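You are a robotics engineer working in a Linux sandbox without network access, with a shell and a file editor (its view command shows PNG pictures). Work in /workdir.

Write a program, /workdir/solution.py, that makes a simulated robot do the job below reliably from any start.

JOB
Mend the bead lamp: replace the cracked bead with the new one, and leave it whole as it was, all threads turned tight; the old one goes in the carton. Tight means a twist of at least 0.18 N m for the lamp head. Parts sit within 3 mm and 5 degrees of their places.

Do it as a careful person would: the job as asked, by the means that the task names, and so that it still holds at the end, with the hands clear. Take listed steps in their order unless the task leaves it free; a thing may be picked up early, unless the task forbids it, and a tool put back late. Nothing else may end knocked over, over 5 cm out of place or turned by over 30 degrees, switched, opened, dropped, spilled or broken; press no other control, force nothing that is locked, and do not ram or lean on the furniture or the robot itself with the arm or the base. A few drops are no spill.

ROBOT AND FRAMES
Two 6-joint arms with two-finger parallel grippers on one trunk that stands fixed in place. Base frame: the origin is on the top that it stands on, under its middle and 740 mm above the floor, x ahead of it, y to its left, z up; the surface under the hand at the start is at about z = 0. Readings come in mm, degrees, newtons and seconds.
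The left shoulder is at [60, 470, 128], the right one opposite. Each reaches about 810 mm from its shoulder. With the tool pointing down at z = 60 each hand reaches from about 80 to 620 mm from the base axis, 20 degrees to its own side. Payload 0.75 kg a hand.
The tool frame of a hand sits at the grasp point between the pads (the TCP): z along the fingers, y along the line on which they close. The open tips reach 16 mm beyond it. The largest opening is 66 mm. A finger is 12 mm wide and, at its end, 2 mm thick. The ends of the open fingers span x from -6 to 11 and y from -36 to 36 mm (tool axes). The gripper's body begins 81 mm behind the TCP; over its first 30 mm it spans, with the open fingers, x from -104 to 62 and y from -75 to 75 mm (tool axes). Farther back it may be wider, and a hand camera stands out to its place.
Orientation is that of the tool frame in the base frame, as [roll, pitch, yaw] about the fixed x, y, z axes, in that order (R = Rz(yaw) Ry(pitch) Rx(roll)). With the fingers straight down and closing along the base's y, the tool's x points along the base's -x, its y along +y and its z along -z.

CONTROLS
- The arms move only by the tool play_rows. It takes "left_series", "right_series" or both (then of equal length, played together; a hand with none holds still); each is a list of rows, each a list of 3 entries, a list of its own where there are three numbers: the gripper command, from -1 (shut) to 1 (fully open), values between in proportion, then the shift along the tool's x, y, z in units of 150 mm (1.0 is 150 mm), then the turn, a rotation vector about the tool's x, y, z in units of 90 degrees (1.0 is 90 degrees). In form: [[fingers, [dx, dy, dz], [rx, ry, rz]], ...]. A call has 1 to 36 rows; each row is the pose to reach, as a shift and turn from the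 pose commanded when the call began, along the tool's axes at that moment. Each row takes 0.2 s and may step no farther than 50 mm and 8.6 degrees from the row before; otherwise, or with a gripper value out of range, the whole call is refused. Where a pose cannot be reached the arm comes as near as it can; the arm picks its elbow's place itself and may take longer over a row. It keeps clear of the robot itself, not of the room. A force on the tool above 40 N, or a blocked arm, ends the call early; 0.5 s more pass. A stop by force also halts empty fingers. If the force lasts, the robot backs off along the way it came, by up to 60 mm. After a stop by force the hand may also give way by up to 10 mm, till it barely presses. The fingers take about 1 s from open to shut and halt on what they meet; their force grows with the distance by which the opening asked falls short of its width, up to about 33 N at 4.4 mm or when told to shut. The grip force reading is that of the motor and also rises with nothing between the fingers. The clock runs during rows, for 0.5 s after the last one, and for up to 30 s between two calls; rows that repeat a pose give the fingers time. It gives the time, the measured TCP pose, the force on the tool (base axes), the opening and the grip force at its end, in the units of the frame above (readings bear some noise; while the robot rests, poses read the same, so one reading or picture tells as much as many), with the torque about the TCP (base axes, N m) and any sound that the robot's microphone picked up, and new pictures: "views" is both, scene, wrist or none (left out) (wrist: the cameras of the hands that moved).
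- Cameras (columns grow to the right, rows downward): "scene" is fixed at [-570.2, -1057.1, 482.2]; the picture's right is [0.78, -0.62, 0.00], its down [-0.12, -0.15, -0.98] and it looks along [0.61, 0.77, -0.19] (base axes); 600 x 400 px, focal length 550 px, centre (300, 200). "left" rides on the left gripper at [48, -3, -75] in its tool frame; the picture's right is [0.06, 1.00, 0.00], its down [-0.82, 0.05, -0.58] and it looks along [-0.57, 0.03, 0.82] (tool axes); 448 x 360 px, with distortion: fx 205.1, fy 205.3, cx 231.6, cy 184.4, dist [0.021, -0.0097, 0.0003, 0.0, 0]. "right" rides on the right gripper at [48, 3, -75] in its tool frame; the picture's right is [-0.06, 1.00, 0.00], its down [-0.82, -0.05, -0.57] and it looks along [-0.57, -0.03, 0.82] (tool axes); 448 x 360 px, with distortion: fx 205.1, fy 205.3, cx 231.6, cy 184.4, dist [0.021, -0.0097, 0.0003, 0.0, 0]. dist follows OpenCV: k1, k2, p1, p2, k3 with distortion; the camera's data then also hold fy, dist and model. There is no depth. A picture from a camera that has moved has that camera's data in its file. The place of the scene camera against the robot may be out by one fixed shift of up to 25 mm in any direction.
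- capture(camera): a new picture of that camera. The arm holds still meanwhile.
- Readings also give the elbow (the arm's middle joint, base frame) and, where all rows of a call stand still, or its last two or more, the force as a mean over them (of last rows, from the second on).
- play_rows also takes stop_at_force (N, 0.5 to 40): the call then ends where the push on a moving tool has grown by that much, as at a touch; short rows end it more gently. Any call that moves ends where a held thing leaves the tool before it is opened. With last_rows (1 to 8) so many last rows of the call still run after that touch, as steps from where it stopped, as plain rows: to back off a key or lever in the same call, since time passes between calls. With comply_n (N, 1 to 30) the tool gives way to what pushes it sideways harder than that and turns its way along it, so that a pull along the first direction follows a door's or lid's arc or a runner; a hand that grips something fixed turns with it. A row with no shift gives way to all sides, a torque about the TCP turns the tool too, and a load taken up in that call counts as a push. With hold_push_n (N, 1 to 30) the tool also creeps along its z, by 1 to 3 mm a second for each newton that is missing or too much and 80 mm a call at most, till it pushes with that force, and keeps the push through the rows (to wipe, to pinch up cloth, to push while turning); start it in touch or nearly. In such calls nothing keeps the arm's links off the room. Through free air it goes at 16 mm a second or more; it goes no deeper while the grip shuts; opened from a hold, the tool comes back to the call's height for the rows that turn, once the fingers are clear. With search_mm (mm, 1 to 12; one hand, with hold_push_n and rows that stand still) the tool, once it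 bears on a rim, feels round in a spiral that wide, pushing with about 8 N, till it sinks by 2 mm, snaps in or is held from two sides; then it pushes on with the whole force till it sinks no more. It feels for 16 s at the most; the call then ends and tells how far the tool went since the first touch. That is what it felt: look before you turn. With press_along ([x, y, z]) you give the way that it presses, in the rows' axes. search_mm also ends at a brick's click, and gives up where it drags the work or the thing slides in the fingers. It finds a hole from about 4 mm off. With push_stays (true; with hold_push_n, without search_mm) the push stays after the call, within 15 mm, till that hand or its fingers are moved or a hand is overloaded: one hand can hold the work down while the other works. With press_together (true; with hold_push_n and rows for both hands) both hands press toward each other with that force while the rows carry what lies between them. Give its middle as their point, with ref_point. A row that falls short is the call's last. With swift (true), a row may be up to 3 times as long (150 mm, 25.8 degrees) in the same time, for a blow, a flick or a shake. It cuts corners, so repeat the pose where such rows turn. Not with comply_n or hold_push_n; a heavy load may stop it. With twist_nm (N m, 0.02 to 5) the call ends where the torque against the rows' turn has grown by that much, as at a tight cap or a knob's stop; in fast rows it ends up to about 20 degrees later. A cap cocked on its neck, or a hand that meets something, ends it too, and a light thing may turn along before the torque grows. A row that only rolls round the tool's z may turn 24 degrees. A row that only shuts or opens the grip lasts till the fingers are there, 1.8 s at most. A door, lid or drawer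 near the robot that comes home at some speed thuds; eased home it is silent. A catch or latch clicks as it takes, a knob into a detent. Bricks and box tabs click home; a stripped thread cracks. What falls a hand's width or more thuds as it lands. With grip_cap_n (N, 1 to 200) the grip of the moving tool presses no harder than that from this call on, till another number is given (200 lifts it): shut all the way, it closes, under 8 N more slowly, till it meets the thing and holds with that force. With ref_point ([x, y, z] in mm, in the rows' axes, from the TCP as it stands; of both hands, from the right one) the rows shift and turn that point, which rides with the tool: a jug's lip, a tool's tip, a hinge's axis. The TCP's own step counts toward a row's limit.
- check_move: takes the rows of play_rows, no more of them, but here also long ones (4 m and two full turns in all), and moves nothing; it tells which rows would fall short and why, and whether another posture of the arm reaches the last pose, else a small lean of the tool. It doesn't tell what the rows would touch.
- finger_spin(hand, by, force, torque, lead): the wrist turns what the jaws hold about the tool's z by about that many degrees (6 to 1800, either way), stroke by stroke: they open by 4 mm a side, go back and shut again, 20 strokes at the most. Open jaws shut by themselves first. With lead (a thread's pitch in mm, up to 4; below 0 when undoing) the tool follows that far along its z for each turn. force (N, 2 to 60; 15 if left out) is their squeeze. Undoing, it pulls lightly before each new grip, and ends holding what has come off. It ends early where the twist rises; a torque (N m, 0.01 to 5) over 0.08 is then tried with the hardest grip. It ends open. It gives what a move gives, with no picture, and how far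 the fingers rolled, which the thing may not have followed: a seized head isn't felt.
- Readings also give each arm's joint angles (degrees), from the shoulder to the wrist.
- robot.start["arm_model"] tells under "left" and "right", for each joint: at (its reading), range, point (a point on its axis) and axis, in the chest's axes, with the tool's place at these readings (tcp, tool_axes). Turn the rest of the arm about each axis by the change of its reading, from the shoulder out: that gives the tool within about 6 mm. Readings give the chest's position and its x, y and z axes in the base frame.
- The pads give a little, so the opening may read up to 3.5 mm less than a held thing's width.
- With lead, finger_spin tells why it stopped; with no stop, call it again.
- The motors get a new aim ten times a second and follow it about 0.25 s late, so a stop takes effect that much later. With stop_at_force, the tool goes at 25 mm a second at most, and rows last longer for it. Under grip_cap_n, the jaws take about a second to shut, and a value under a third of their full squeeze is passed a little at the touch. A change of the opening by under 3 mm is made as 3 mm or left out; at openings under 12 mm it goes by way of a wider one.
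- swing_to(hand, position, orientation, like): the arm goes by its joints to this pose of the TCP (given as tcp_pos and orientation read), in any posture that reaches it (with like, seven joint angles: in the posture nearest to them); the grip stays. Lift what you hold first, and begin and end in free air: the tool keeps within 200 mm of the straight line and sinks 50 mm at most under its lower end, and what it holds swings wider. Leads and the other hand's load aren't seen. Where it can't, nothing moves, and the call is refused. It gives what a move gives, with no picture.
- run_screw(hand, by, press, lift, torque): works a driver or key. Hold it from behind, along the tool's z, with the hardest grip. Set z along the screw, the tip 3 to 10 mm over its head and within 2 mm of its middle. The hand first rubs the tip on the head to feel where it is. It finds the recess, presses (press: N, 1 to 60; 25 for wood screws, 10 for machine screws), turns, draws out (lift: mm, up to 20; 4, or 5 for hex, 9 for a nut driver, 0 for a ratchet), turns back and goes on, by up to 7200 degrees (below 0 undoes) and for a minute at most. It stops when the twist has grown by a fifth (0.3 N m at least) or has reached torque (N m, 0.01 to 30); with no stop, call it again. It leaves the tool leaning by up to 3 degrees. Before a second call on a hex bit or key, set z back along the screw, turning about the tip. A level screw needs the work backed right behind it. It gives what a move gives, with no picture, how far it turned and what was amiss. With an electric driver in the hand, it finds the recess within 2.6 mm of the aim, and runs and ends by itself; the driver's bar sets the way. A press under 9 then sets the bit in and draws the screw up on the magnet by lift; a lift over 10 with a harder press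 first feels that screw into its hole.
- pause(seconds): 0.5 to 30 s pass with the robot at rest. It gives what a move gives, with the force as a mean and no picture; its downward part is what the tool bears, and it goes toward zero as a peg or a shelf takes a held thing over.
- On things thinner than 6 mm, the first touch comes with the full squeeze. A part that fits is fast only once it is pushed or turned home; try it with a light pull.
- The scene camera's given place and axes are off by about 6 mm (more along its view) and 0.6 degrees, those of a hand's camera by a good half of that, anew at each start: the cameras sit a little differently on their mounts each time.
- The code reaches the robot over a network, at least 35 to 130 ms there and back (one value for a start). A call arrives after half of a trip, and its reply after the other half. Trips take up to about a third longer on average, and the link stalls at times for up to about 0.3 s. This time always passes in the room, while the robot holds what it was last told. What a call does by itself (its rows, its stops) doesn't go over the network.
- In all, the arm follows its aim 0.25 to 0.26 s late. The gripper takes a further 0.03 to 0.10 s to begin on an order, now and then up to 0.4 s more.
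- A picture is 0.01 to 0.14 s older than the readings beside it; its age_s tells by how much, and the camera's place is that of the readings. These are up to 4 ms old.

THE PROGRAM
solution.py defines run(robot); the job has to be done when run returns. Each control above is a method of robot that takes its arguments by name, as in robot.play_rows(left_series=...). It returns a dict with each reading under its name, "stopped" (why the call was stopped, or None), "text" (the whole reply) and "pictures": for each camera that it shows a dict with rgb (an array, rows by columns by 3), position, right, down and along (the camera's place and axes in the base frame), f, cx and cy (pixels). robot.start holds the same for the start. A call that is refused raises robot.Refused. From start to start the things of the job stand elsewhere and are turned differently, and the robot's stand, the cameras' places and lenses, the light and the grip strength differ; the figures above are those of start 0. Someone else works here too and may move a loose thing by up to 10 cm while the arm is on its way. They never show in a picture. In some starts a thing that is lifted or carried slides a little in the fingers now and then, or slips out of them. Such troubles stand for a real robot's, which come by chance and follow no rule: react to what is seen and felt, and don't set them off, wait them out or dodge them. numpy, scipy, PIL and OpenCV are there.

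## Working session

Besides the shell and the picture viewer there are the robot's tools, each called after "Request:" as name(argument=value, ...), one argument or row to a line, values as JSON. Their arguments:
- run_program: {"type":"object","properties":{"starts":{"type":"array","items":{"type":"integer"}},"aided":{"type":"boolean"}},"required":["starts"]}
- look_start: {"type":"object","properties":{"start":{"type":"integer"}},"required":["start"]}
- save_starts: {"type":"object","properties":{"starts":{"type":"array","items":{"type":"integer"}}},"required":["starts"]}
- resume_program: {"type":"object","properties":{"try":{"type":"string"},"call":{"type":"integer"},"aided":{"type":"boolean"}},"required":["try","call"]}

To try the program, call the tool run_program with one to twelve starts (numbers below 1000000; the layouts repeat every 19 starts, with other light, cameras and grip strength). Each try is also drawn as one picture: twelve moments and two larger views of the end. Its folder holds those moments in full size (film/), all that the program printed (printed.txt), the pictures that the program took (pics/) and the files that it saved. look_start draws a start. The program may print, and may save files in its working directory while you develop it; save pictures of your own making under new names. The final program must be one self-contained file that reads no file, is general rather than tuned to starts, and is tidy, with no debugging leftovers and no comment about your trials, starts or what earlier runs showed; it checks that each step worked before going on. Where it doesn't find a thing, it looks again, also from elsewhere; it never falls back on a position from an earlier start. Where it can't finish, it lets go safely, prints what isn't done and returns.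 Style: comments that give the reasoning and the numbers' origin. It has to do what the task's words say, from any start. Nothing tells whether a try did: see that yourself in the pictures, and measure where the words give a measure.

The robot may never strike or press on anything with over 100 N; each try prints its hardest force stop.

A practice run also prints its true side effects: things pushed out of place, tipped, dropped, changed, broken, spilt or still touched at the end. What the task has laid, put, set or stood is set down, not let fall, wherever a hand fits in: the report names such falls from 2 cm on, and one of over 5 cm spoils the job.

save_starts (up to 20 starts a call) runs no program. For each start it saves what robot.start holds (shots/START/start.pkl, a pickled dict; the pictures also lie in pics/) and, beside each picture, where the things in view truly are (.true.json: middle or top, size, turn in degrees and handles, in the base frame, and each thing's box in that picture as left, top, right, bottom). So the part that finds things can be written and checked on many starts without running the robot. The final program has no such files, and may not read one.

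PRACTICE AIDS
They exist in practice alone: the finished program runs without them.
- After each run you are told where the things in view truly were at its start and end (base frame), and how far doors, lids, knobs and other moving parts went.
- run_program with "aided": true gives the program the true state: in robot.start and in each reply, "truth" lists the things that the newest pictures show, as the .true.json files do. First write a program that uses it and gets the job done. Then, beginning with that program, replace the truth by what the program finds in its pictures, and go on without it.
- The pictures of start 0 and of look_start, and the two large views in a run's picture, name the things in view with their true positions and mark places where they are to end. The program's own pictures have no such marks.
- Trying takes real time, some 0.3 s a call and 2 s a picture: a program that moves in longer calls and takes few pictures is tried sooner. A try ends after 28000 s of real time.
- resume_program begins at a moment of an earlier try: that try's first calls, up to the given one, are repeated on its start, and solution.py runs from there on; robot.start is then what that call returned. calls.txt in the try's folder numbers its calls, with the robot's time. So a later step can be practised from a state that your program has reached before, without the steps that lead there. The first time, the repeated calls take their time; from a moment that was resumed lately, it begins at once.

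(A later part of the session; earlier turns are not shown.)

```bash
cd /workdir && ls -la . src dev runs && wc -l src/*.py && cat dev/build.sh && cat src/10_geometry.py src/20_arm.py
```

```text
.:
total 132
drwxr-xr-x 10 agent agent  4096 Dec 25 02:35 .
drwxr-xr-x 22 root  root   4096 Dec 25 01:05 ..
drwxr-xr-x  2 agent agent  4096 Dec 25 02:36 __pycache__
drwxr-xr-x  2 agent agent  4096 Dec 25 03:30 dev
drwxr-xr-x  2 agent agent  4096 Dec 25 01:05 pics
drwxr-xr-x 26 agent agent  4096 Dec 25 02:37 runs
drwxr-xr-x 21 agent agent  4096 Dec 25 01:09 shots
-rw-r--r--  1 agent agent 90333 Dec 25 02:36 solution.py
drwxr-xr-x  2 agent agent  4096 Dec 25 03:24 src
drwxr-xr-x  3 agent agent  4096 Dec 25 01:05 start0
drwxr-xr-x  2 agent agent  4096 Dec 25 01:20 viz

dev:
total 96
drwxr-xr-x  2 agent agent 4096 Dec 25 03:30 .
drwxr-xr-x 10 agent agent 4096 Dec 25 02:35 ..
-rw-r--r--  1 agent agent 4081 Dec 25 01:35 base0.py
-rwxr-xr-x  1 agent agent  307 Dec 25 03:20 build.sh
-rw-r--r--  1 agent agent 1501 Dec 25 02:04 c1.py
-rw-r--r--  1 agent agent 1293 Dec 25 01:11 e1.py
-rw-r--r--  1 agent agent 1657 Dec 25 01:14 e2.py
-rw-r--r--  1 agent agent 1744 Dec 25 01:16 e3.py
-rw-r--r--  1 agent agent 1116 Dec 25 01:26 e4.py
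-rw-r--r--  1 agent agent 1241 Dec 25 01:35 e5.py
-rw-r--r--  1 agent agent 4947 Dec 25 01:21 fit0.py
-rw-r--r--  1 agent agent 4825 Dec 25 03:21 harness.py
-rw-r--r--  1 agent agent  719 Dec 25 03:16 jumps.py
-rw-r--r--  1 agent agent  596 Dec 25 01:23 kin0.py
-rw-r--r--  1 agent agent 4695 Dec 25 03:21 lib.py
-rw-r--r--  1 agent agent  646 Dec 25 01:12 mont.py
-rw-r--r--  1 agent agent  370 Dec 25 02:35 replay.py
-rwxr-xr-x  1 agent agent  327 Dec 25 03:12 tr.sh
-rw-r--r--  1 agent agent 3050 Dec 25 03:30 trace.py
-rw-r--r--  1 agent agent  884 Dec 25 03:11 truth.py
-rw-r--r--  1 agent agent 1285 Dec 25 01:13 vt.py

runs:
total 104
drwxr-xr-x 26 agent agent 4096 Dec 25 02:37 .
drwxr-xr-x 10 agent agent 4096 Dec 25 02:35 ..
drwxr-xr-x  4 agent agent 4096 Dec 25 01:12 002_start0
drwxr-xr-x  4 agent agent 4096 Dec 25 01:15 003_start0
drwxr-xr-x  4 agent agent 4096 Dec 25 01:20 004_start0
drwxr-xr-x  4 agent agent 4096 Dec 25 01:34 005_start0
drwxr-xr-x  4 agent agent 4096 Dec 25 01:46 006_start0
drwxr-xr-x  4 agent agent 4096 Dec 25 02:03 007_start0
drwxr-xr-x  4 agent agent 4096 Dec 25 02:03 007_start1
drwxr-xr-x  4 agent agent 4096 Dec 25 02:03 007_start2
drwxr-xr-x  4 agent agent 4096 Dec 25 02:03 007_start6
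drwxr-xr-x  4 agent agent 4096 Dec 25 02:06 008_start0
drwxr-xr-x  4 agent agent 4096 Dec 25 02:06 008_start1
drwxr-xr-x  4 agent agent 4096 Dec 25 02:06 008_start2
drwxr-xr-x  4 agent agent 4096 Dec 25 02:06 008_start26
drwxr-xr-x  4 agent agent 4096 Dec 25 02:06 008_start28
drwxr-xr-x  4 agent agent 4096 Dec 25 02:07 008_start29
drwxr-xr-x  4 agent agent 4096 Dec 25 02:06 008_start3
drwxr-xr-x  4 agent agent 4096 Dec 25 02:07 008_start30
drwxr-xr-x  4 agent agent 4096 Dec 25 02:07 008_start4
drwxr-xr-x  4 agent agent 4096 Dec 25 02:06 008_start5
drwxr-xr-x  4 agent agent 4096 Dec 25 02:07 008_start6
drwxr-xr-x  4 agent agent 4096 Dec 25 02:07 008_start8
drwxr-xr-x  4 agent agent 4096 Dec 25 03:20 009_start0
drwxr-xr-x  4 agent agent 4096 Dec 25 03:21 009_start2
drwxr-xr-x  4 agent agent 4096 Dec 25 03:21 009_start6

src:
total 112
drwxr-xr-x  2 agent agent  4096 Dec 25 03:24 .
drwxr-xr-x 10 agent agent  4096 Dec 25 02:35 ..
-rw-r--r--  1 agent agent  1882 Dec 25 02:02 10_geometry.py
-rw-r--r--  1 agent agent  9193 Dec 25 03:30 20_arm.py
-rw-r--r--  1 agent agent  4070 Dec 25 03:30 30_parts.py
-rw-r--r--  1 agent agent 16253 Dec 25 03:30 40_vision.py
-rw-r--r--  1 agent agent  7080 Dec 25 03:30 50_eye.py
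-rw-r--r--  1 agent agent  7216 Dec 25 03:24 60_scene.py
-rw-r--r--  1 agent agent 10817 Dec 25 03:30 70_hand.py
-rw-r--r--  1 agent agent 10329 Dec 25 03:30 80_finder.py
-rw-r--r--  1 agent agent 22866 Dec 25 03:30 85_job.py
-rw-r--r--  1 agent agent    39 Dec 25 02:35 90_run.py
   76 src/10_geometry.py
  175 src/20_arm.py
   81 src/30_parts.py
  299 src/40_vision.py
  132 src/50_eye.py
  126 src/60_scene.py
  223 src/70_hand.py
  195 src/80_finder.py
  468 src/85_job.py
    4 src/90_run.py
 1779 total
#!/bin/sh
# dev build: [run call] resumes with the state saved at that step of that run; $3 = extra python
cd /workdir; cat src/*.py dev/trace.py dev/harness.py > solution.py
[ -n "$1" ] && echo "RESTORE = ('$1', $2)" >> solution.py
[ -n "$3" ] && echo "$3" >> solution.py
python3 -m py_compile solution.py
import cv2
import numpy as np
from scipy.spatial.transform import Rotation

# ---------------------------------------------------------------------------
# Geometry. Lengths are in mm, angles in radians, poses are 4 x 4 matrices.
# ---------------------------------------------------------------------------

DEG = np.pi / 180
UP = np.array([0.0, 0.0, 1.0])
norm = np.linalg.norm


def unit(vector):
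    return vector / norm(vector)


def rot(vector):
    """Rotation matrix of a rotation vector."""
    return cv2.Rodrigues(np.asarray(vector, float))[0]


def rotvec(matrix):
    return Rotation.from_matrix(matrix[..., :3, :3]).as_rotvec()


def pose(position=(0, 0, 0), rotation=np.eye(3)):
    result = np.eye(4)
    result[:3, :3], result[:3, 3] = rotation, position
    return result


def inverse(frame):
    return pose(-frame[:3, 3] @ frame[:3, :3], frame[:3, :3].T)


def apply(frame, points):
    return points @ frame[:3, :3].T + frame[:3, 3]


def raised(frame, height):
    return pose(height * UP) @ frame


def bearing(vector):
    return np.arctan2(vector[1], vector[0])


def towards(angle):
    return np.array([np.cos(angle), np.sin(angle), 0.0])


def wrapped(angle):
    return (angle + np.pi) % (2 * np.pi) - np.pi


def angle_between(a, b):
    return np.arctan2(norm(np.cross(a, b)), a @ b)


def swing(a, b):
    """The shortest rotation that takes direction a to direction b."""
    normal = np.cross(a, b)
    if norm(normal) < 1e-9:
        normal = np.cross(a, np.eye(3)[np.argmin(np.abs(a))])
    return rot(unit(normal) * angle_between(a, b))


def hand_axes(heading, lean=0.0):
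    """Fingers down and the camera looking towards heading; lean tips the fingers that way."""
    return rot(heading * UP) @ rot([0, -lean, 0]) @ np.diag([-1.0, 1.0, -1.0])


class Trouble(Exception):
    """A step did not work; the text says what was seen or felt."""


# ---------------------------------------------------------------------------
# The arm
# ---------------------------------------------------------------------------

class Arm:
    """One arm, driven in true joint angles: the readings plus the calibrated offsets."""

    JOINTS = [0, 1, 3, 4, 5, 6]  # the third entry of the readings is not a joint
    # Friction makes each joint stop this far short of its command (commanded minus read
    # angle after a move), so every command leads by as much in the direction of travel.
    PLAY = DEG * np.array([0.15, 0.88, 0.42, 0.15, 0.22, 0.2])
    SAG = DEG * np.array([0.0, -0.55, -0.2, 0.0, 0.15, 0.0])  # the same difference, from gravity
    # Longest row: the limits of 50 mm and 8.6 degrees, less room for that lead.
    ROW_MM, ROW_TURN, MAX_ROWS = 34.0, 6.0 * DEG, 36
    OPENING = 66.0

    def __init__(self, robot, side):
        self.robot, self.side = robot, side
        model = robot.start["arm_model"][side]
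        chest = pose(robot.start["chest position"], np.transpose(robot.start["chest axes"]))
        self.zero = DEG * np.array(model["at"])[self.JOINTS]
        self.limits = DEG * np.array(model["range"])[self.JOINTS]
        self.pivots = apply(chest, np.array(model["point"])[self.JOINTS])
        self.axes = np.array([unit(chest[:3, :3] @ model["axis"][i]) for i in self.JOINTS])
        self.shoulder = self.pivots[1]
        self.tool = chest @ pose(model["tcp"], rot(rotvec(np.transpose(model["tool_axes"]))))
        self.twists = np.zeros((6, 4, 4))
        for twist, axis, pivot in zip(self.twists, self.axes, self.pivots):
            twist[:3, :3], twist[:3, 3] = np.cross(np.eye(3), axis), np.cross(pivot, axis)
        self.offsets = np.zeros(6)
        self.lead = np.zeros(6)
        self.fingers = 1.0
        self.take_readings(robot.start)

    def chain(self, q):
        """Tool pose, joint axes and joint pivots for joint angles of shape (..., 6)."""
        frame, axes, pivots = np.eye(4), [], []
        for k, twist in enumerate(self.twists):
            angle = (q[..., k] - self.zero[k])[..., None, None]
            frame = frame @ (np.eye(4) + np.sin(angle) * twist + (1 - np.cos(angle)) * (twist @ twist))
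            axes.append(frame[..., :3, :3] @ self.axes[k])
            pivots.append(frame[..., :3, :3] @ self.pivots[k] + frame[..., :3, 3])
        return frame @ self.tool, np.stack(axes, -2), np.stack(pivots, -2)

    def linearise(self, q, goal):
        """Jacobian and pose error; turns count at a lever of 200 mm, the hand's length."""
        tool, axes, pivots = self.chain(q)
        shifts = np.cross(axes, tool[..., None, :3, 3] - pivots)
        turn = rotvec(goal[..., :3, :3] @ np.swapaxes(tool[..., :3, :3], -1, -2))
        error = np.concatenate([goal[..., :3, 3] - tool[..., :3, 3], 200 * turn], -1)
        return np.concatenate([shifts, 200 * axes], -1), error

    def solve(self, goals, seed=None):
        """Joint angles for an array of tool poses, and which of them are within reach."""
        goals = np.array(goals)
        q = np.tile(DEG * np.array([0, 0, 90, 0, 80, 0]) if seed is None else seed, (len(goals), 1))
        if seed is None:
            out = (goals[:, :3, 3] - 200 * goals[:, :3, 2] - self.shoulder).T
            q[:, 0] = self.axes[0, 2] * bearing(out)
            rest = np.swapaxes(self.chain(q)[0][:, :3, :3], 1, 2) @ goals[:, :3, :3]
            q[:, 5] = (self.axes[5] @ self.tool[:3, 2]) * np.arctan2(-rest[:, 0, 1], rest[:, 1, 1])
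        for _ in range(40):
            columns, error = self.linearise(q, goals)
            if np.abs(error).max() < 0.01:
                break
            normal = columns @ np.swapaxes(columns, 1, 2) + 25 * np.eye(6)
            step = np.linalg.solve(normal, columns @ error[..., None])[..., 0]
            q = q + step / np.maximum(1, np.abs(step).max(1, keepdims=True) / 0.3)
        if seed is None:
            q = wrapped(q)
        return q, (np.abs(error).max(1) < 0.1) & self.allowed(q)

    def allowed(self, q):
        """Inside the joint ranges, and away from the straight wrist and the straight elbow."""
        inside = np.all((q > self.limits[:, 0] + 3 * DEG) & (q < self.limits[:, 1] - 3 * DEG), -1)
        return inside & (q[..., 4] > 12 * DEG) & (q[..., 2] > 20 * DEG)

    def take_readings(self, reply):
        """The joint readings are rounded to 0.1 degree; the tool's reading refines them."""
        side = self.side
        turn = Rotation.from_euler("xyz", reply[side + "_orientation"], degrees=True)
        q = DEG * np.array(reply[side + "_joint angles"])[self.JOINTS]
        columns, error = self.linearise(q, pose(reply[side + "_tcp_pos"], turn.as_matrix()))
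        self.read = q + np.linalg.solve(columns @ columns.T + 100 ** 2 * np.eye(6), columns @ error)
        self.width = reply[side + "_width"]
        self.force = np.array(reply[side + "_wrist_force"])
        self.torque = np.array(reply[side + "_wrist_torque"])
        self.stopped = reply.get("stopped") or ""

    @property
    def q(self):
        return self.read + self.offsets

    @property
    def pose(self):
        return self.chain(self.q)[0]

    def play(self, rows, **options):
        """Play rows of (shift, turn) in the tool's axes; tells whether they ran to the end."""
        series = [[self.fingers, [float(x) / 150 for x in shift], [float(x) / (90 * DEG) for x in turn]]
                  for shift, turn in rows]
        reply = self.robot.play_rows(**{self.side + "_series": series}, **options)
        self.take_readings(reply)
        return not self.stopped

    def still(self, rows=1, **options):
        return self.play([(np.zeros(3), np.zeros(3))] * rows, **options)

    def set_opening(self, width, **options):
        self.fingers = float(np.clip(2 * width / self.OPENING - 1, -1, 1))
        self.still(**options)

    def follow(self, path, **options):
        """Go through true joint angles, one row each; tells whether the end was reached."""
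        for first in range(0, len(path), self.MAX_ROWS):
            before = self.read
            at, command = before, before + self.lead
            origin = inverse(self.chain(command + self.SAG)[0])
            rows = []
            for q in path[first:first + self.MAX_ROWS] - self.offsets:
                moves = np.abs(q - at) > 0.06 * DEG
                command = np.where(moves, q + self.PLAY * np.sign(q - at), command)
                at = np.where(moves, q, at)
                row = origin @ self.chain(command + self.SAG)[0]
                rows.append((row[:3, 3], rotvec(row)))
            finished = self.play(rows, **options)
            if not finished:
                # A stop puts the command back to where the tool is.
                self.lead = np.zeros(6)
                return False
            # A joint that has moved trails by its play, whatever the load on it.
            moved = np.abs(self.read - before) > 0.15 * DEG
            self.lead = np.where(moved, command - at, np.clip(command - self.read, -self.PLAY, self.PLAY))
        return True

    def paced(self, way, pace=1.0):
        """Rows along a finely sampled way, eased at both ends so that nothing overshoots."""
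        tools = self.chain(way)[0]
        shifts = norm(np.diff(tools[:, :3, 3], axis=0), axis=1) / self.ROW_MM
        turns = norm(rotvec(tools[1:, :3, :3] @ np.swapaxes(tools[:-1, :3, :3], 1, 2)), axis=1) / self.ROW_TURN
        length = np.r_[0, np.cumsum(np.maximum(shifts, turns) / pace + 1e-9)]
        steps = [0.25]
        while sum(steps) < length[-1]:
            count = len(steps) + 1
            steps = [min(1.0, 0.4 * (k + 1), 0.25 * (count - k)) for k in range(count)]
        marks = np.cumsum(steps) * length[-1] / sum(steps)
        return np.stack([np.interp(marks, length, way[:, k]) for k in range(6)], 1)

    def line(self, goal, q=None):
        """Joint angles along the straight line from q to a tool pose; None if out of reach."""
        q = self.q if q is None else q
        start = self.chain(q)[0]
        shift, turn = goal[:3, 3] - start[:3, 3], rotvec(goal[:3, :3] @ start[:3, :3].T)
        count = 2 + int(max(norm(shift) / 12, norm(turn) / (6 * DEG)))
        way, reached = self.solve([pose(start[:3, 3] + s * shift, rot(s * turn) @ start[:3, :3])
                                   for s in np.linspace(0, 1, count)], q)
        return way if reached[-1] and np.abs(np.diff(way, axis=0)).max() < 20 * DEG else None

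    def straight(self, goal, pace=1.0, **options):
        way = self.line(goal)
        if way is None:
            raise Trouble("the hand cannot reach where it has to go")
        return self.follow(self.paced(way, pace), **options)

    def settle(self, goal, within=1.0):
        """Correct the last millimetres by the readings, in free air.

        Joints that stick and slip leave about 1 mm. Height matters less: it is found by touch.
        """
        for _ in range(3):
            error = self.pose[:3, 3] - goal[:3, 3]
            tilt = angle_between(self.pose[:3, 2], goal[:3, 2])
            if (norm(error[:2]) < within and abs(error[2]) < 3 and tilt < DEG) or not self.straight(goal):
                break
```

```bash
cd /workdir && cat src/30_parts.py src/40_vision.py
```

```text
# ---------------------------------------------------------------------------
# The lamp's parts, as convex solids of revolution. Sizes are measured from pictures of them.
# ---------------------------------------------------------------------------

class Piece:
    """A solid of one colour, turned about z from a profile of (radius, height) corners."""

    def __init__(self, colour, profile):
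        self.colour, self.profile = colour, np.array(profile, float)
        radius, height = self.profile[:, :1], self.profile[:, 1:]
        around = np.linspace(0, 2 * np.pi, 72, endpoint=False)
        self.points = np.stack([radius * np.cos(around), radius * np.sin(around), height + 0 * around],
                               -1).reshape(-1, 3)
        self.radius, self.low, self.high = radius.max(), height.min(), height.max()

    def lifted(self, height):
        return Piece(self.colour, self.profile + [0, height])


def arc(radius, height, first, last, middle=0.0):
    """Profile along an ellipse between two latitudes (degrees)."""
    return [(radius * np.cos(a), middle + height * np.sin(a)) for a in DEG * np.linspace(first, last, 13)]


def mirrored(profile):
    return [(r, -z) for r, z in profile] + list(profile)


class Part:
    """A loose part. Its frame sits at mid-height, z along its hole."""

    def __init__(self, name, pieces, half, seat, grip, width, tilts=()):
        self.name, self.pieces = name, pieces
        self.half = half  # half its height
        self.seat = seat  # height of its middle on the lamp
        self.grip = grip  # height of the TCP above its middle
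        self.width = width  # what the fingers read when they hold it
        self.tilts = tilts  # at which it may rest when it has fallen over, in degrees
        self.reversible = len(pieces) == 1  # the beads are the same either way up
        self.radius = max(piece.radius for piece in pieces)
        self.points = np.vstack([piece.points[::3] for piece in pieces])
        self.points[:, 2] = np.clip(self.points[:, 2], -half, half)

    def resting_height(self, rotation):
        """Height of its middle over what it rests on, when it is turned so."""
        return -np.min(self.points @ rotation[2, :3])


ROD_TOP, ROD_RADIUS, DRUM_TOP = 170.0, 5.0, 60.0
FOOT = [Piece("stone", [(69.8, 0), (69.8, 27), (67, 30)]),
        Piece("brass", [(23.5, 30), (26.7, 33), (26.7, 57), (23.5, DRUM_TOP)])]
BEAD_PIECES = [Piece("teal", arc(26.65, 26.65, -59.7, 59.7))]

# The beads are gripped above their middles, so that the fingers stay clear of the part below,
# and the gripper's body (81 mm behind the TCP) clear of the rod's top.
OLD_BEAD = Part("cracked bead", BEAD_PIECES, half=23, seat=83, grip=9, width=51)
NEW_BEAD = Part("new bead", BEAD_PIECES, half=23, seat=83, grip=9, width=51)
DISC = Part("disc", [Piece("pink", mirrored([(28, 5.1), (24.7, 9)]))],
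            half=9, seat=115, grip=11, width=53, tilts=(90,))
SPINDLE = Part("spindle", [Piece("blue", mirrored([(25, 4), (13.8, 17)]))],
               half=17, seat=141, grip=6, width=47, tilts=(50, 90))
HEAD = Part("lamp head", [Piece("white", [(20, -12.5), (20, 16.5), (17.8, 18.5)]),
                          Piece("brass", [(20, -28.5), (20, -12.5)]),
                          Piece("brass", [(9.7, 18.5), (9.7, 27), (8, 28.5)])],
            half=28.5, seat=186.5, grip=2, width=39, tilts=(90,))
SHADE = Part("shade", [Piece("orange", arc(83, 46.3, 0, 78, middle=-37.1)),
                       Piece("brass", [(17, 6.8), (17, 11.7)]),
                       Piece("brass", [(10.8, 11.7), (10.8, 32.2), (8, 35.3)]),
                       Piece("cap", [(8, 35.31)])],
             half=36, seat=208, grip=33, width=21)


def lamp_pieces(stack):
    """The foot with these parts on it, in a frame on the table under the rod."""
    pieces = FOOT + [piece.lifted(part.seat) for part in stack for piece in part.pieces]
    top = max(piece.high for piece in pieces)
    if top < ROD_TOP:
        pieces.append(Piece("brass", [(ROD_RADIUS, top), (ROD_RADIUS, ROD_TOP)]))
    return pieces


# ---------------------------------------------------------------------------
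# Seeing with the hand camera
# ---------------------------------------------------------------------------

# Hue (middle and half-width, degrees), range of saturation and range of brightness, read from
# pictures whose colour cast has been taken out.
COLOURS = {
    "table": (122, 33, 0.10, 0.32, 0.12, 2.0),
    "teal": (183, 22, 0.35, 2.0, 0.12, 2.0),
    "blue": (230, 25, 0.35, 2.0, 0.10, 2.0),
    "pink": (335, 30, 0.14, 2.0, 0.25, 2.0),
    "orange": (22, 15, 0.30, 2.0, 0.62, 2.0),
    "brass": (45, 14, 0.50, 2.0, 0.12, 2.0),
    "cap": (45, 14, 0.50, 2.0, 0.12, 2.0),
    "card": (35, 10, 0.25, 0.72, 0.35, 2.0),
    "white": (0, 200, -1.0, 0.13, 0.45, 2.0),
    "paper": (40, 45, -1.0, 0.30, 0.35, 2.0),
    "cream": (67, 42, 0.05, 0.45, 0.45, 2.0),
    "stone": (0, 85, -1.0, 0.35, -1.0, 0.75),
    "finger": (0, 200, -1.0, 0.13, -1.0, 0.5),
}
TABLE_TINT = np.array([0.81, 1.0, 0.845], np.float32)  # the table's red, green and blue under neutral light


def soft(value, low, high, edge):
    return np.clip(0.5 + np.minimum(value - low, high - value) / edge, 0, 1)


def sample(image, pixels):
    return cv2.remap(image, pixels.astype(np.float32), None, cv2.INTER_LINEAR, borderMode=cv2.BORDER_REPLICATE)


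def paint(image, polygon, value):
    cv2.fillConvexPoly(image, np.round(np.clip(polygon, -5000, 5000) * 16).astype(np.int32), value, shift=4)


class View:
    """One picture, freed of distortion and colour cast, and the arm's readings with it."""

    def __init__(self, picture, eye):
        self.eye, self.read, self.width = eye, eye.arm.read, eye.arm.width
        self.focal = np.array([picture["f"], picture["fy"]])
        self.centre = np.array([picture["cx"], picture["cy"]])
        self.shape = picture["rgb"].shape[:2]
        lens = np.array([[picture["f"], 0, picture["cx"]], [0, picture["fy"], picture["cy"]], [0, 0, 1]])
        source = cv2.initUndistortRectifyMap(lens, np.array(picture["dist"]), None, lens, self.shape[::-1],
                                             cv2.CV_32FC2)[0]
        rgb = cv2.remap(picture["rgb"].astype(np.float32) / 255, source, None, cv2.INTER_CUBIC,
                        borderMode=cv2.BORDER_REPLICATE)
        self.rgb = cv2.GaussianBlur(np.clip(rgb, 0, 1), (0, 0), 0.6)
        self.hsv = cv2.cvtColor(self.rgb * eye.gains(self.rgb), cv2.COLOR_RGB2HSV)
        self.maps = {}
        self.place()

    def place(self):
        """Where the hand and the camera were, by the newest calibration."""
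        arm = self.eye.arm
        self.tool = arm.chain(self.read + arm.offsets)[0]
        self.camera = self.tool @ self.eye.mount
        self.fingers = np.zeros(self.shape, np.uint8)
        for side in (1, -1):
            for corners in FINGER_SHADOW:
                outline = self.pixels(apply(self.tool, (corners + [0, self.width / 2, 0]) * [1, side, 1]))
                paint(self.fingers, cv2.convexHull(outline.astype(np.float32))[:, 0], 1)
        self.fingers = cv2.dilate(self.fingers, np.ones((7, 7), np.uint8))

    def colour(self, name):
        """How well each pixel has this colour, from 0 to 1."""
        if name not in self.maps:
            middle, spread, pale, vivid, dark, bright = COLOURS[name]
            hue, saturation, value = cv2.split(self.hsv)
            self.maps[name] = (soft((hue - middle + 180) % 360 - 180, -spread, spread, 8)
                               * soft(saturation, pale, vivid, 0.06) * soft(value, dark, bright, 0.1))
        return self.maps[name]

    def pixels(self, points):
        local = apply(inverse(self.camera), points)
        return local[..., :2] / np.maximum(local[..., 2:], 8.0) * self.focal + self.centre

    def depth(self, points):
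        return (points - self.camera[:3, 3]) @ self.camera[:3, 2]

    def ray(self, pixels):
        flat = (np.asarray(pixels) - self.centre) / self.focal
        return np.concatenate([flat, np.ones_like(flat[..., :1])], -1) @ self.camera[:3, :3].T

    def on_level(self, pixels, height):
        """Where the rays through these pixels meet a level plane (far away if they never do)."""
        rays, origin = self.ray(pixels), self.camera[:3, 3]
        return origin + rays * (height - origin[2]) / np.minimum(rays[..., 2:], -1e-3)

    def shows(self, points):
        """Which points are inside the picture and not behind a finger."""
        pixels = self.pixels(points)
        inside = np.all((pixels > 5) & (pixels < np.array(self.shape[::-1]) - 6), -1) & (self.depth(points) > 15)
        between = np.abs(apply(inverse(self.tool), points)[..., 1]) < self.width / 2 + 3
        return inside & (between | (self.lookup(self.fingers, pixels) == 0))

    def silhouette(self, things):
        """Mask of what these (pieces, pose) hide, with a rim of 4 pixels."""
        mask = np.zeros(self.shape, np.uint8)
        for pieces, frame in things:
            for piece in pieces:
                if self.depth(frame[:3, 3]) > 20:
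                    paint(mask, Outline(self, piece, frame).polygon, 1)
        return cv2.dilate(mask, np.ones((9, 9), np.uint8))

    def lookup(self, image, pixels):
        x, y = np.moveaxis(np.clip(np.round(pixels), 0, np.array(self.shape[::-1]) - 1).astype(int), -1, 0)
        return image[y, x]

    def across(self, image, pixels, normals, steps):
        """Values of an image along each normal, averaged over three neighbouring lines."""
        line = pixels[:, None] + steps[:, None] * normals[:, None]
        sideways = (normals[:, ::-1] * [1, -1])[:, None]
        return sum(sample(image, line + k * sideways) for k in (-0.8, 0, 0.8)) / 3

    def edges(self, pixels, normals, inner, outer, reach):
        """How far along each normal the inner colour gives way to the outer one; nan if it doesn't."""
        steps = np.arange(-reach - 3, reach + 3.1, 0.5)
        inside = self.across(self.colour(inner) - self.colour(outer), pixels, normals, steps)
        change = (inside[:, :-12] + inside[:, 2:-10] - inside[:, 10:-2] - inside[:, 12:]) / 2
        rgb = self.across(self.rgb, pixels, normals, steps)
        slope = norm(rgb[:, 7:-5] - rgb[:, 5:-7], axis=2)
        steps = steps[6:-6]
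        # The change of colour picks the edge; the steepest slope places it within the pixel.
        merit = np.clip(change + 0.15, 0, 0.8) * slope / (slope + 0.15) * np.exp(-0.4 * (steps / reach) ** 2)
        merit[:, 1:-1] *= (slope[:, 1:-1] >= slope[:, :-2]) & (slope[:, 1:-1] >= slope[:, 2:])
        best, rows = 1 + merit[:, 1:-1].argmax(1), np.arange(len(pixels))
        before, peak, after = (slope[rows, best + k] for k in (-1, 0, 1))
        offsets = steps[best] + 0.25 * (before - after) / np.minimum(before - 2 * peak + after, -1e-6)
        return np.where((merit[rows, best] > 0.03) & (peak > 0.025), offsets, np.nan)


# Two convex lumps that cover what one finger hides (tool axes, y from its inner face).
FINGER_SHADOW = [np.array([(7.3, 0, 16.5), (7.3, 2, 16.5), (-2.5, 0, 16.5), (17, 12, -20), (-18, 0, -52), (-18, 40, -52)]),
                 np.array([(17, 12, -20), (20, 70, -22), (-18, 0, -58), (-18, 70, -58), (20, 20, -58)], float)]


class Outline:
    """The silhouette of one piece at a pose, as a polygon and as points every 3 pixels."""

    def __init__(self, view, piece, frame):
        self.piece = piece
        points = apply(frame, piece.points)
        pixels = view.pixels(points)
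        hull = cv2.convexHull(pixels.astype(np.float32), returnPoints=False)[:, 0]
        self.polygon = pixels[hull]
        sides = np.roll(self.polygon, -1, 0) - self.polygon
        length = norm(sides, axis=1) + 1e-9
        total = np.r_[0, np.cumsum(length)]
        count = int(np.clip(total[-1] / 3, 16, 160))
        marks = (np.arange(count) + 0.5) * total[-1] / count
        side = np.searchsorted(total, marks) - 1
        share = ((marks - total[side]) / length[side])[:, None]
        self.points = (1 - share) * points[hull[side]] + share * points[np.roll(hull, -1)[side]]
        self.pixels = view.pixels(self.points)
        self.normals = (sides / length[:, None])[side, ::-1] * [1, -1]
        # Of two pieces on one axis, the one nearer the camera's height hides the other.
        height = apply(inverse(frame), view.camera[:3, 3])[2]
        self.distance = max(piece.low - height, height - piece.high, 0)


class Sighting:
    """The pose of a body of revolution that best explains a picture's edges.

    guess is its pose so far, doubt how far that may be off: (sideways, along its axis, tilt).
    cover lists the (pieces, pose) of things in front of it, and mark is a point of the body
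    with the pixel at which it has been seen.
    """

    def __init__(self, view, pieces, guess, doubt, cover=(), mark=None):
        self.view, self.pieces, self.pose = view, pieces, guess
        self.hidden = view.silhouette(cover)
        self.information, self.match, self.count = np.zeros((5, 5)), 0.0, 0
        prior = np.diag(np.array(doubt, float)[[0, 0, 1, 2, 2]] ** -2)
        scale = view.focal[0] / max(view.depth(guess[:3, 3]), 60)
        reach = int(np.clip(2.5 * doubt[0] * scale, 4, 24))
        change = np.zeros(5)
        for reach in [r for r in (24, 18, 13, 9, 6, 4, 4) if r <= reach] + [3, 2, 2]:
            points, normals, targets, self.count = self.gather(reach)
            if len(points) < 12:
                self.match = 0.0
                return
            found = len(points)
            if mark:  # it counts as eight edge points each way
                points = np.vstack([points, [mark[0]] * 16])
                normals = np.vstack([normals, np.tile(np.eye(2), (8, 1))])
                targets = np.vstack([targets, [mark[1]] * 16])
            for _ in range(3):
                misfit, jacobian = self.misfit(points, normals, targets)
                # Neighbouring edge points err together, so each counts as if it were 1 px off or more.
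                spread = max(reach / 4, 0.5)
                weights = 1 / (1 + (misfit / spread) ** 2) ** 2 / (2 * spread) ** 2
                weights[found:] = 1 / (2 * spread) ** 2
                self.information = jacobian.T @ (jacobian * weights[:, None])
                step = -np.linalg.solve(self.information + prior, jacobian.T @ (weights * misfit) + prior @ change)
                change += step
                self.pose = self.pose @ pose(step[:3], rot([step[3], step[4], 0]))
            self.match = np.sum(np.abs(misfit[:found]) < max(1, 0.6 * scale)) / self.count
        self.covariance = np.linalg.inv(self.information + prior)

    def gather(self, reach):
        """Edge points found near the visible outlines, and how many were looked for."""
        view = self.view
        outlines = sorted((Outline(view, piece, self.pose) for piece in self.pieces), key=lambda o: -o.distance)
        self.labels = np.zeros(view.shape, np.uint8)
        for label, outline in enumerate(outlines, 1):
            paint(self.labels, outline.polygon, label)
        self.colours = ["table"] + [outline.piece.colour for outline in outlines]
        found, count = [np.zeros((0, 7))], 0
        for label, outline in enumerate(outlines, 1):
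            pixels, normals = outline.pixels, outline.normals
            behind = view.lookup(self.labels, pixels + 2.5 * normals)
            visible = (view.shows(outline.points) & (view.lookup(self.hidden, pixels) == 0) & (behind < label)
                       & (view.lookup(self.labels, pixels - 2.5 * normals) == label))
            for other in np.unique(behind[visible]):
                if self.colours[other] != self.colours[label]:
                    chosen = visible & (behind == other)
                    offsets = view.edges(pixels[chosen], normals[chosen], self.colours[label], self.colours[other],
                                         reach)
                    found.append(np.c_[apply(inverse(self.pose), outline.points[chosen]), normals[chosen],
                                       pixels[chosen] + offsets[:, None] * normals[chosen]][~np.isnan(offsets)])
                    count += chosen.sum()
        found = np.vstack(found)
        return found[:, :3], found[:, 3:5], found[:, 5:], count

    def misfit(self, points, normals, targets):
        """Distances (pixels) from the found edges, and how they change with the pose."""
        view = self.view
        frame = inverse(view.camera) @ self.pose
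        local = apply(frame, points)
        depth = np.maximum(local[:, 2:], 8.0)
        flat, scaled = local[:, :2] / depth, normals * view.focal
        slope = (np.c_[scaled, -np.sum(scaled * flat, 1)] / depth) @ frame[:3, :3]
        return (np.sum((flat * view.focal + view.centre - targets) * normals, 1),
                np.c_[slope, np.cross(points, slope)[:, :2]])



# Turns of up to a right angle, 3 degrees apart: the ways a hole can lie against the line of sight.
FACINGS = np.array([rot(DEG * np.array([x, y, 0])) for x in range(-90, 91, 3) for y in range(-90, 91, 3)
                    if np.hypot(x, y) <= 90])
MOUTH_DEPTH = 1.0  # the dark bore, 5.4 mm in radius, begins this far down a chamfer


def mouth_scores(view, part, centre, frames):
    """For each turn of a bead, how far the picture speaks for (or against) a dark mouth there."""
    value = np.ascontiguousarray(view.hsv[..., 2])

    def brightness(radius):
        ring = Piece(None, [(radius, part.half - MOUTH_DEPTH)]).points[::6]
        return np.sort(sample(value, view.pixels(centre + ring @ np.swapaxes(frames, 1, 2))), axis=1)
    # Shade and glints change one side of a ring only. A mouth is 30 to 80 percent darker than its rim.
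    contrast = 1 - brightness(3.6).mean(1) / (brightness(9.5)[:, 2] + 0.02)
    sight = view.camera[:3, 3] - centre
    return (contrast - 0.15) * np.clip(4 * (frames[:, :, 2] @ sight - part.half) / norm(sight), 0, 1)


def flat_scores(view, part, centre, holes):
    """For each way of a round bead's hole, how well its outline with the flats lies on edges."""
    sight = view.camera[:3, 3] - centre
    slant = np.arcsin(part.radius / norm(sight))
    outward = Piece(None, [(np.cos(slant), np.sin(slant))]).points @ swing(UP, sight).T
    rays = part.radius * outward - sight
    # Where a flat cuts into the ball's outline, the outline lies this angle behind the ball's own.
    out, along = np.abs(holes @ outward.T), np.abs(holes @ rays.T) / norm(rays, axis=1)
    behind = np.arccos(part.half / np.maximum(part.radius * np.hypot(out, along), part.half)) - np.arctan2(along, out)
    outline = centre + part.radius * np.cos(np.maximum(behind, 0))[..., None] * outward
    slope = np.sqrt(sum(cv2.Scharr(view.rgb, -1, *way, scale=1 / 16) ** 2 for way in ((1, 0), (0, 1))).sum(2))
    return sample(slope / (slope + 0.06), view.pixels(outline)).mean(1)


def sight_part(view, part, guess, doubt):
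    """A sighting of a loose part. The round outlines of bead and spindle leave the axis nearly free."""
    sighting = Sighting(view, part.pieces, guess, doubt)
    centre, ball = sighting.pose[:3, 3], part.pieces is BEAD_PIECES
    if not (ball or part is SPINDLE) or sighting.match < 0.2 or view.depth(centre) < 2 * part.radius:
        return sighting
    frames = swing(UP, view.camera[:3, 3] - centre) @ FACINGS
    holes = frames[:, :, 2]
    mouths = mouth_scores(view, part, centre, frames)
    scores = mouths + 2 * flat_scores(view, part, centre, holes) if ball else mouths
    best = scores.argmax()
    hole = (np.maximum(0, scores - scores[best] + 0.08) * (holes @ holes[best] > 0.96)) @ holes
    guess = pose(centre, swing(UP, hole))
    if mouths[best] > 0.15:
        mouth = (part.half - MOUTH_DEPTH) * UP
        return Sighting(view, part.pieces, guess, (2, 2, 10 * DEG), mark=(mouth, view.pixels(apply(guess, mouth))))
    return Sighting(view, part.pieces, guess, (2, 2, 1 * DEG)) if ball else sighting


def cracked(sighting):
    """Whether a bead seen from close by shows the cream lines of a crack; they cover 2 to 4 percent of it."""
    view = sighting.view
    face = np.zeros(view.shape, np.uint8)
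    paint(face, Outline(view, Piece(None, arc(22, 22, -80, 80)), sighting.pose).polygon, 1)
    return np.sum(view.colour("cream") * face) > 0.007 * face.sum()
```

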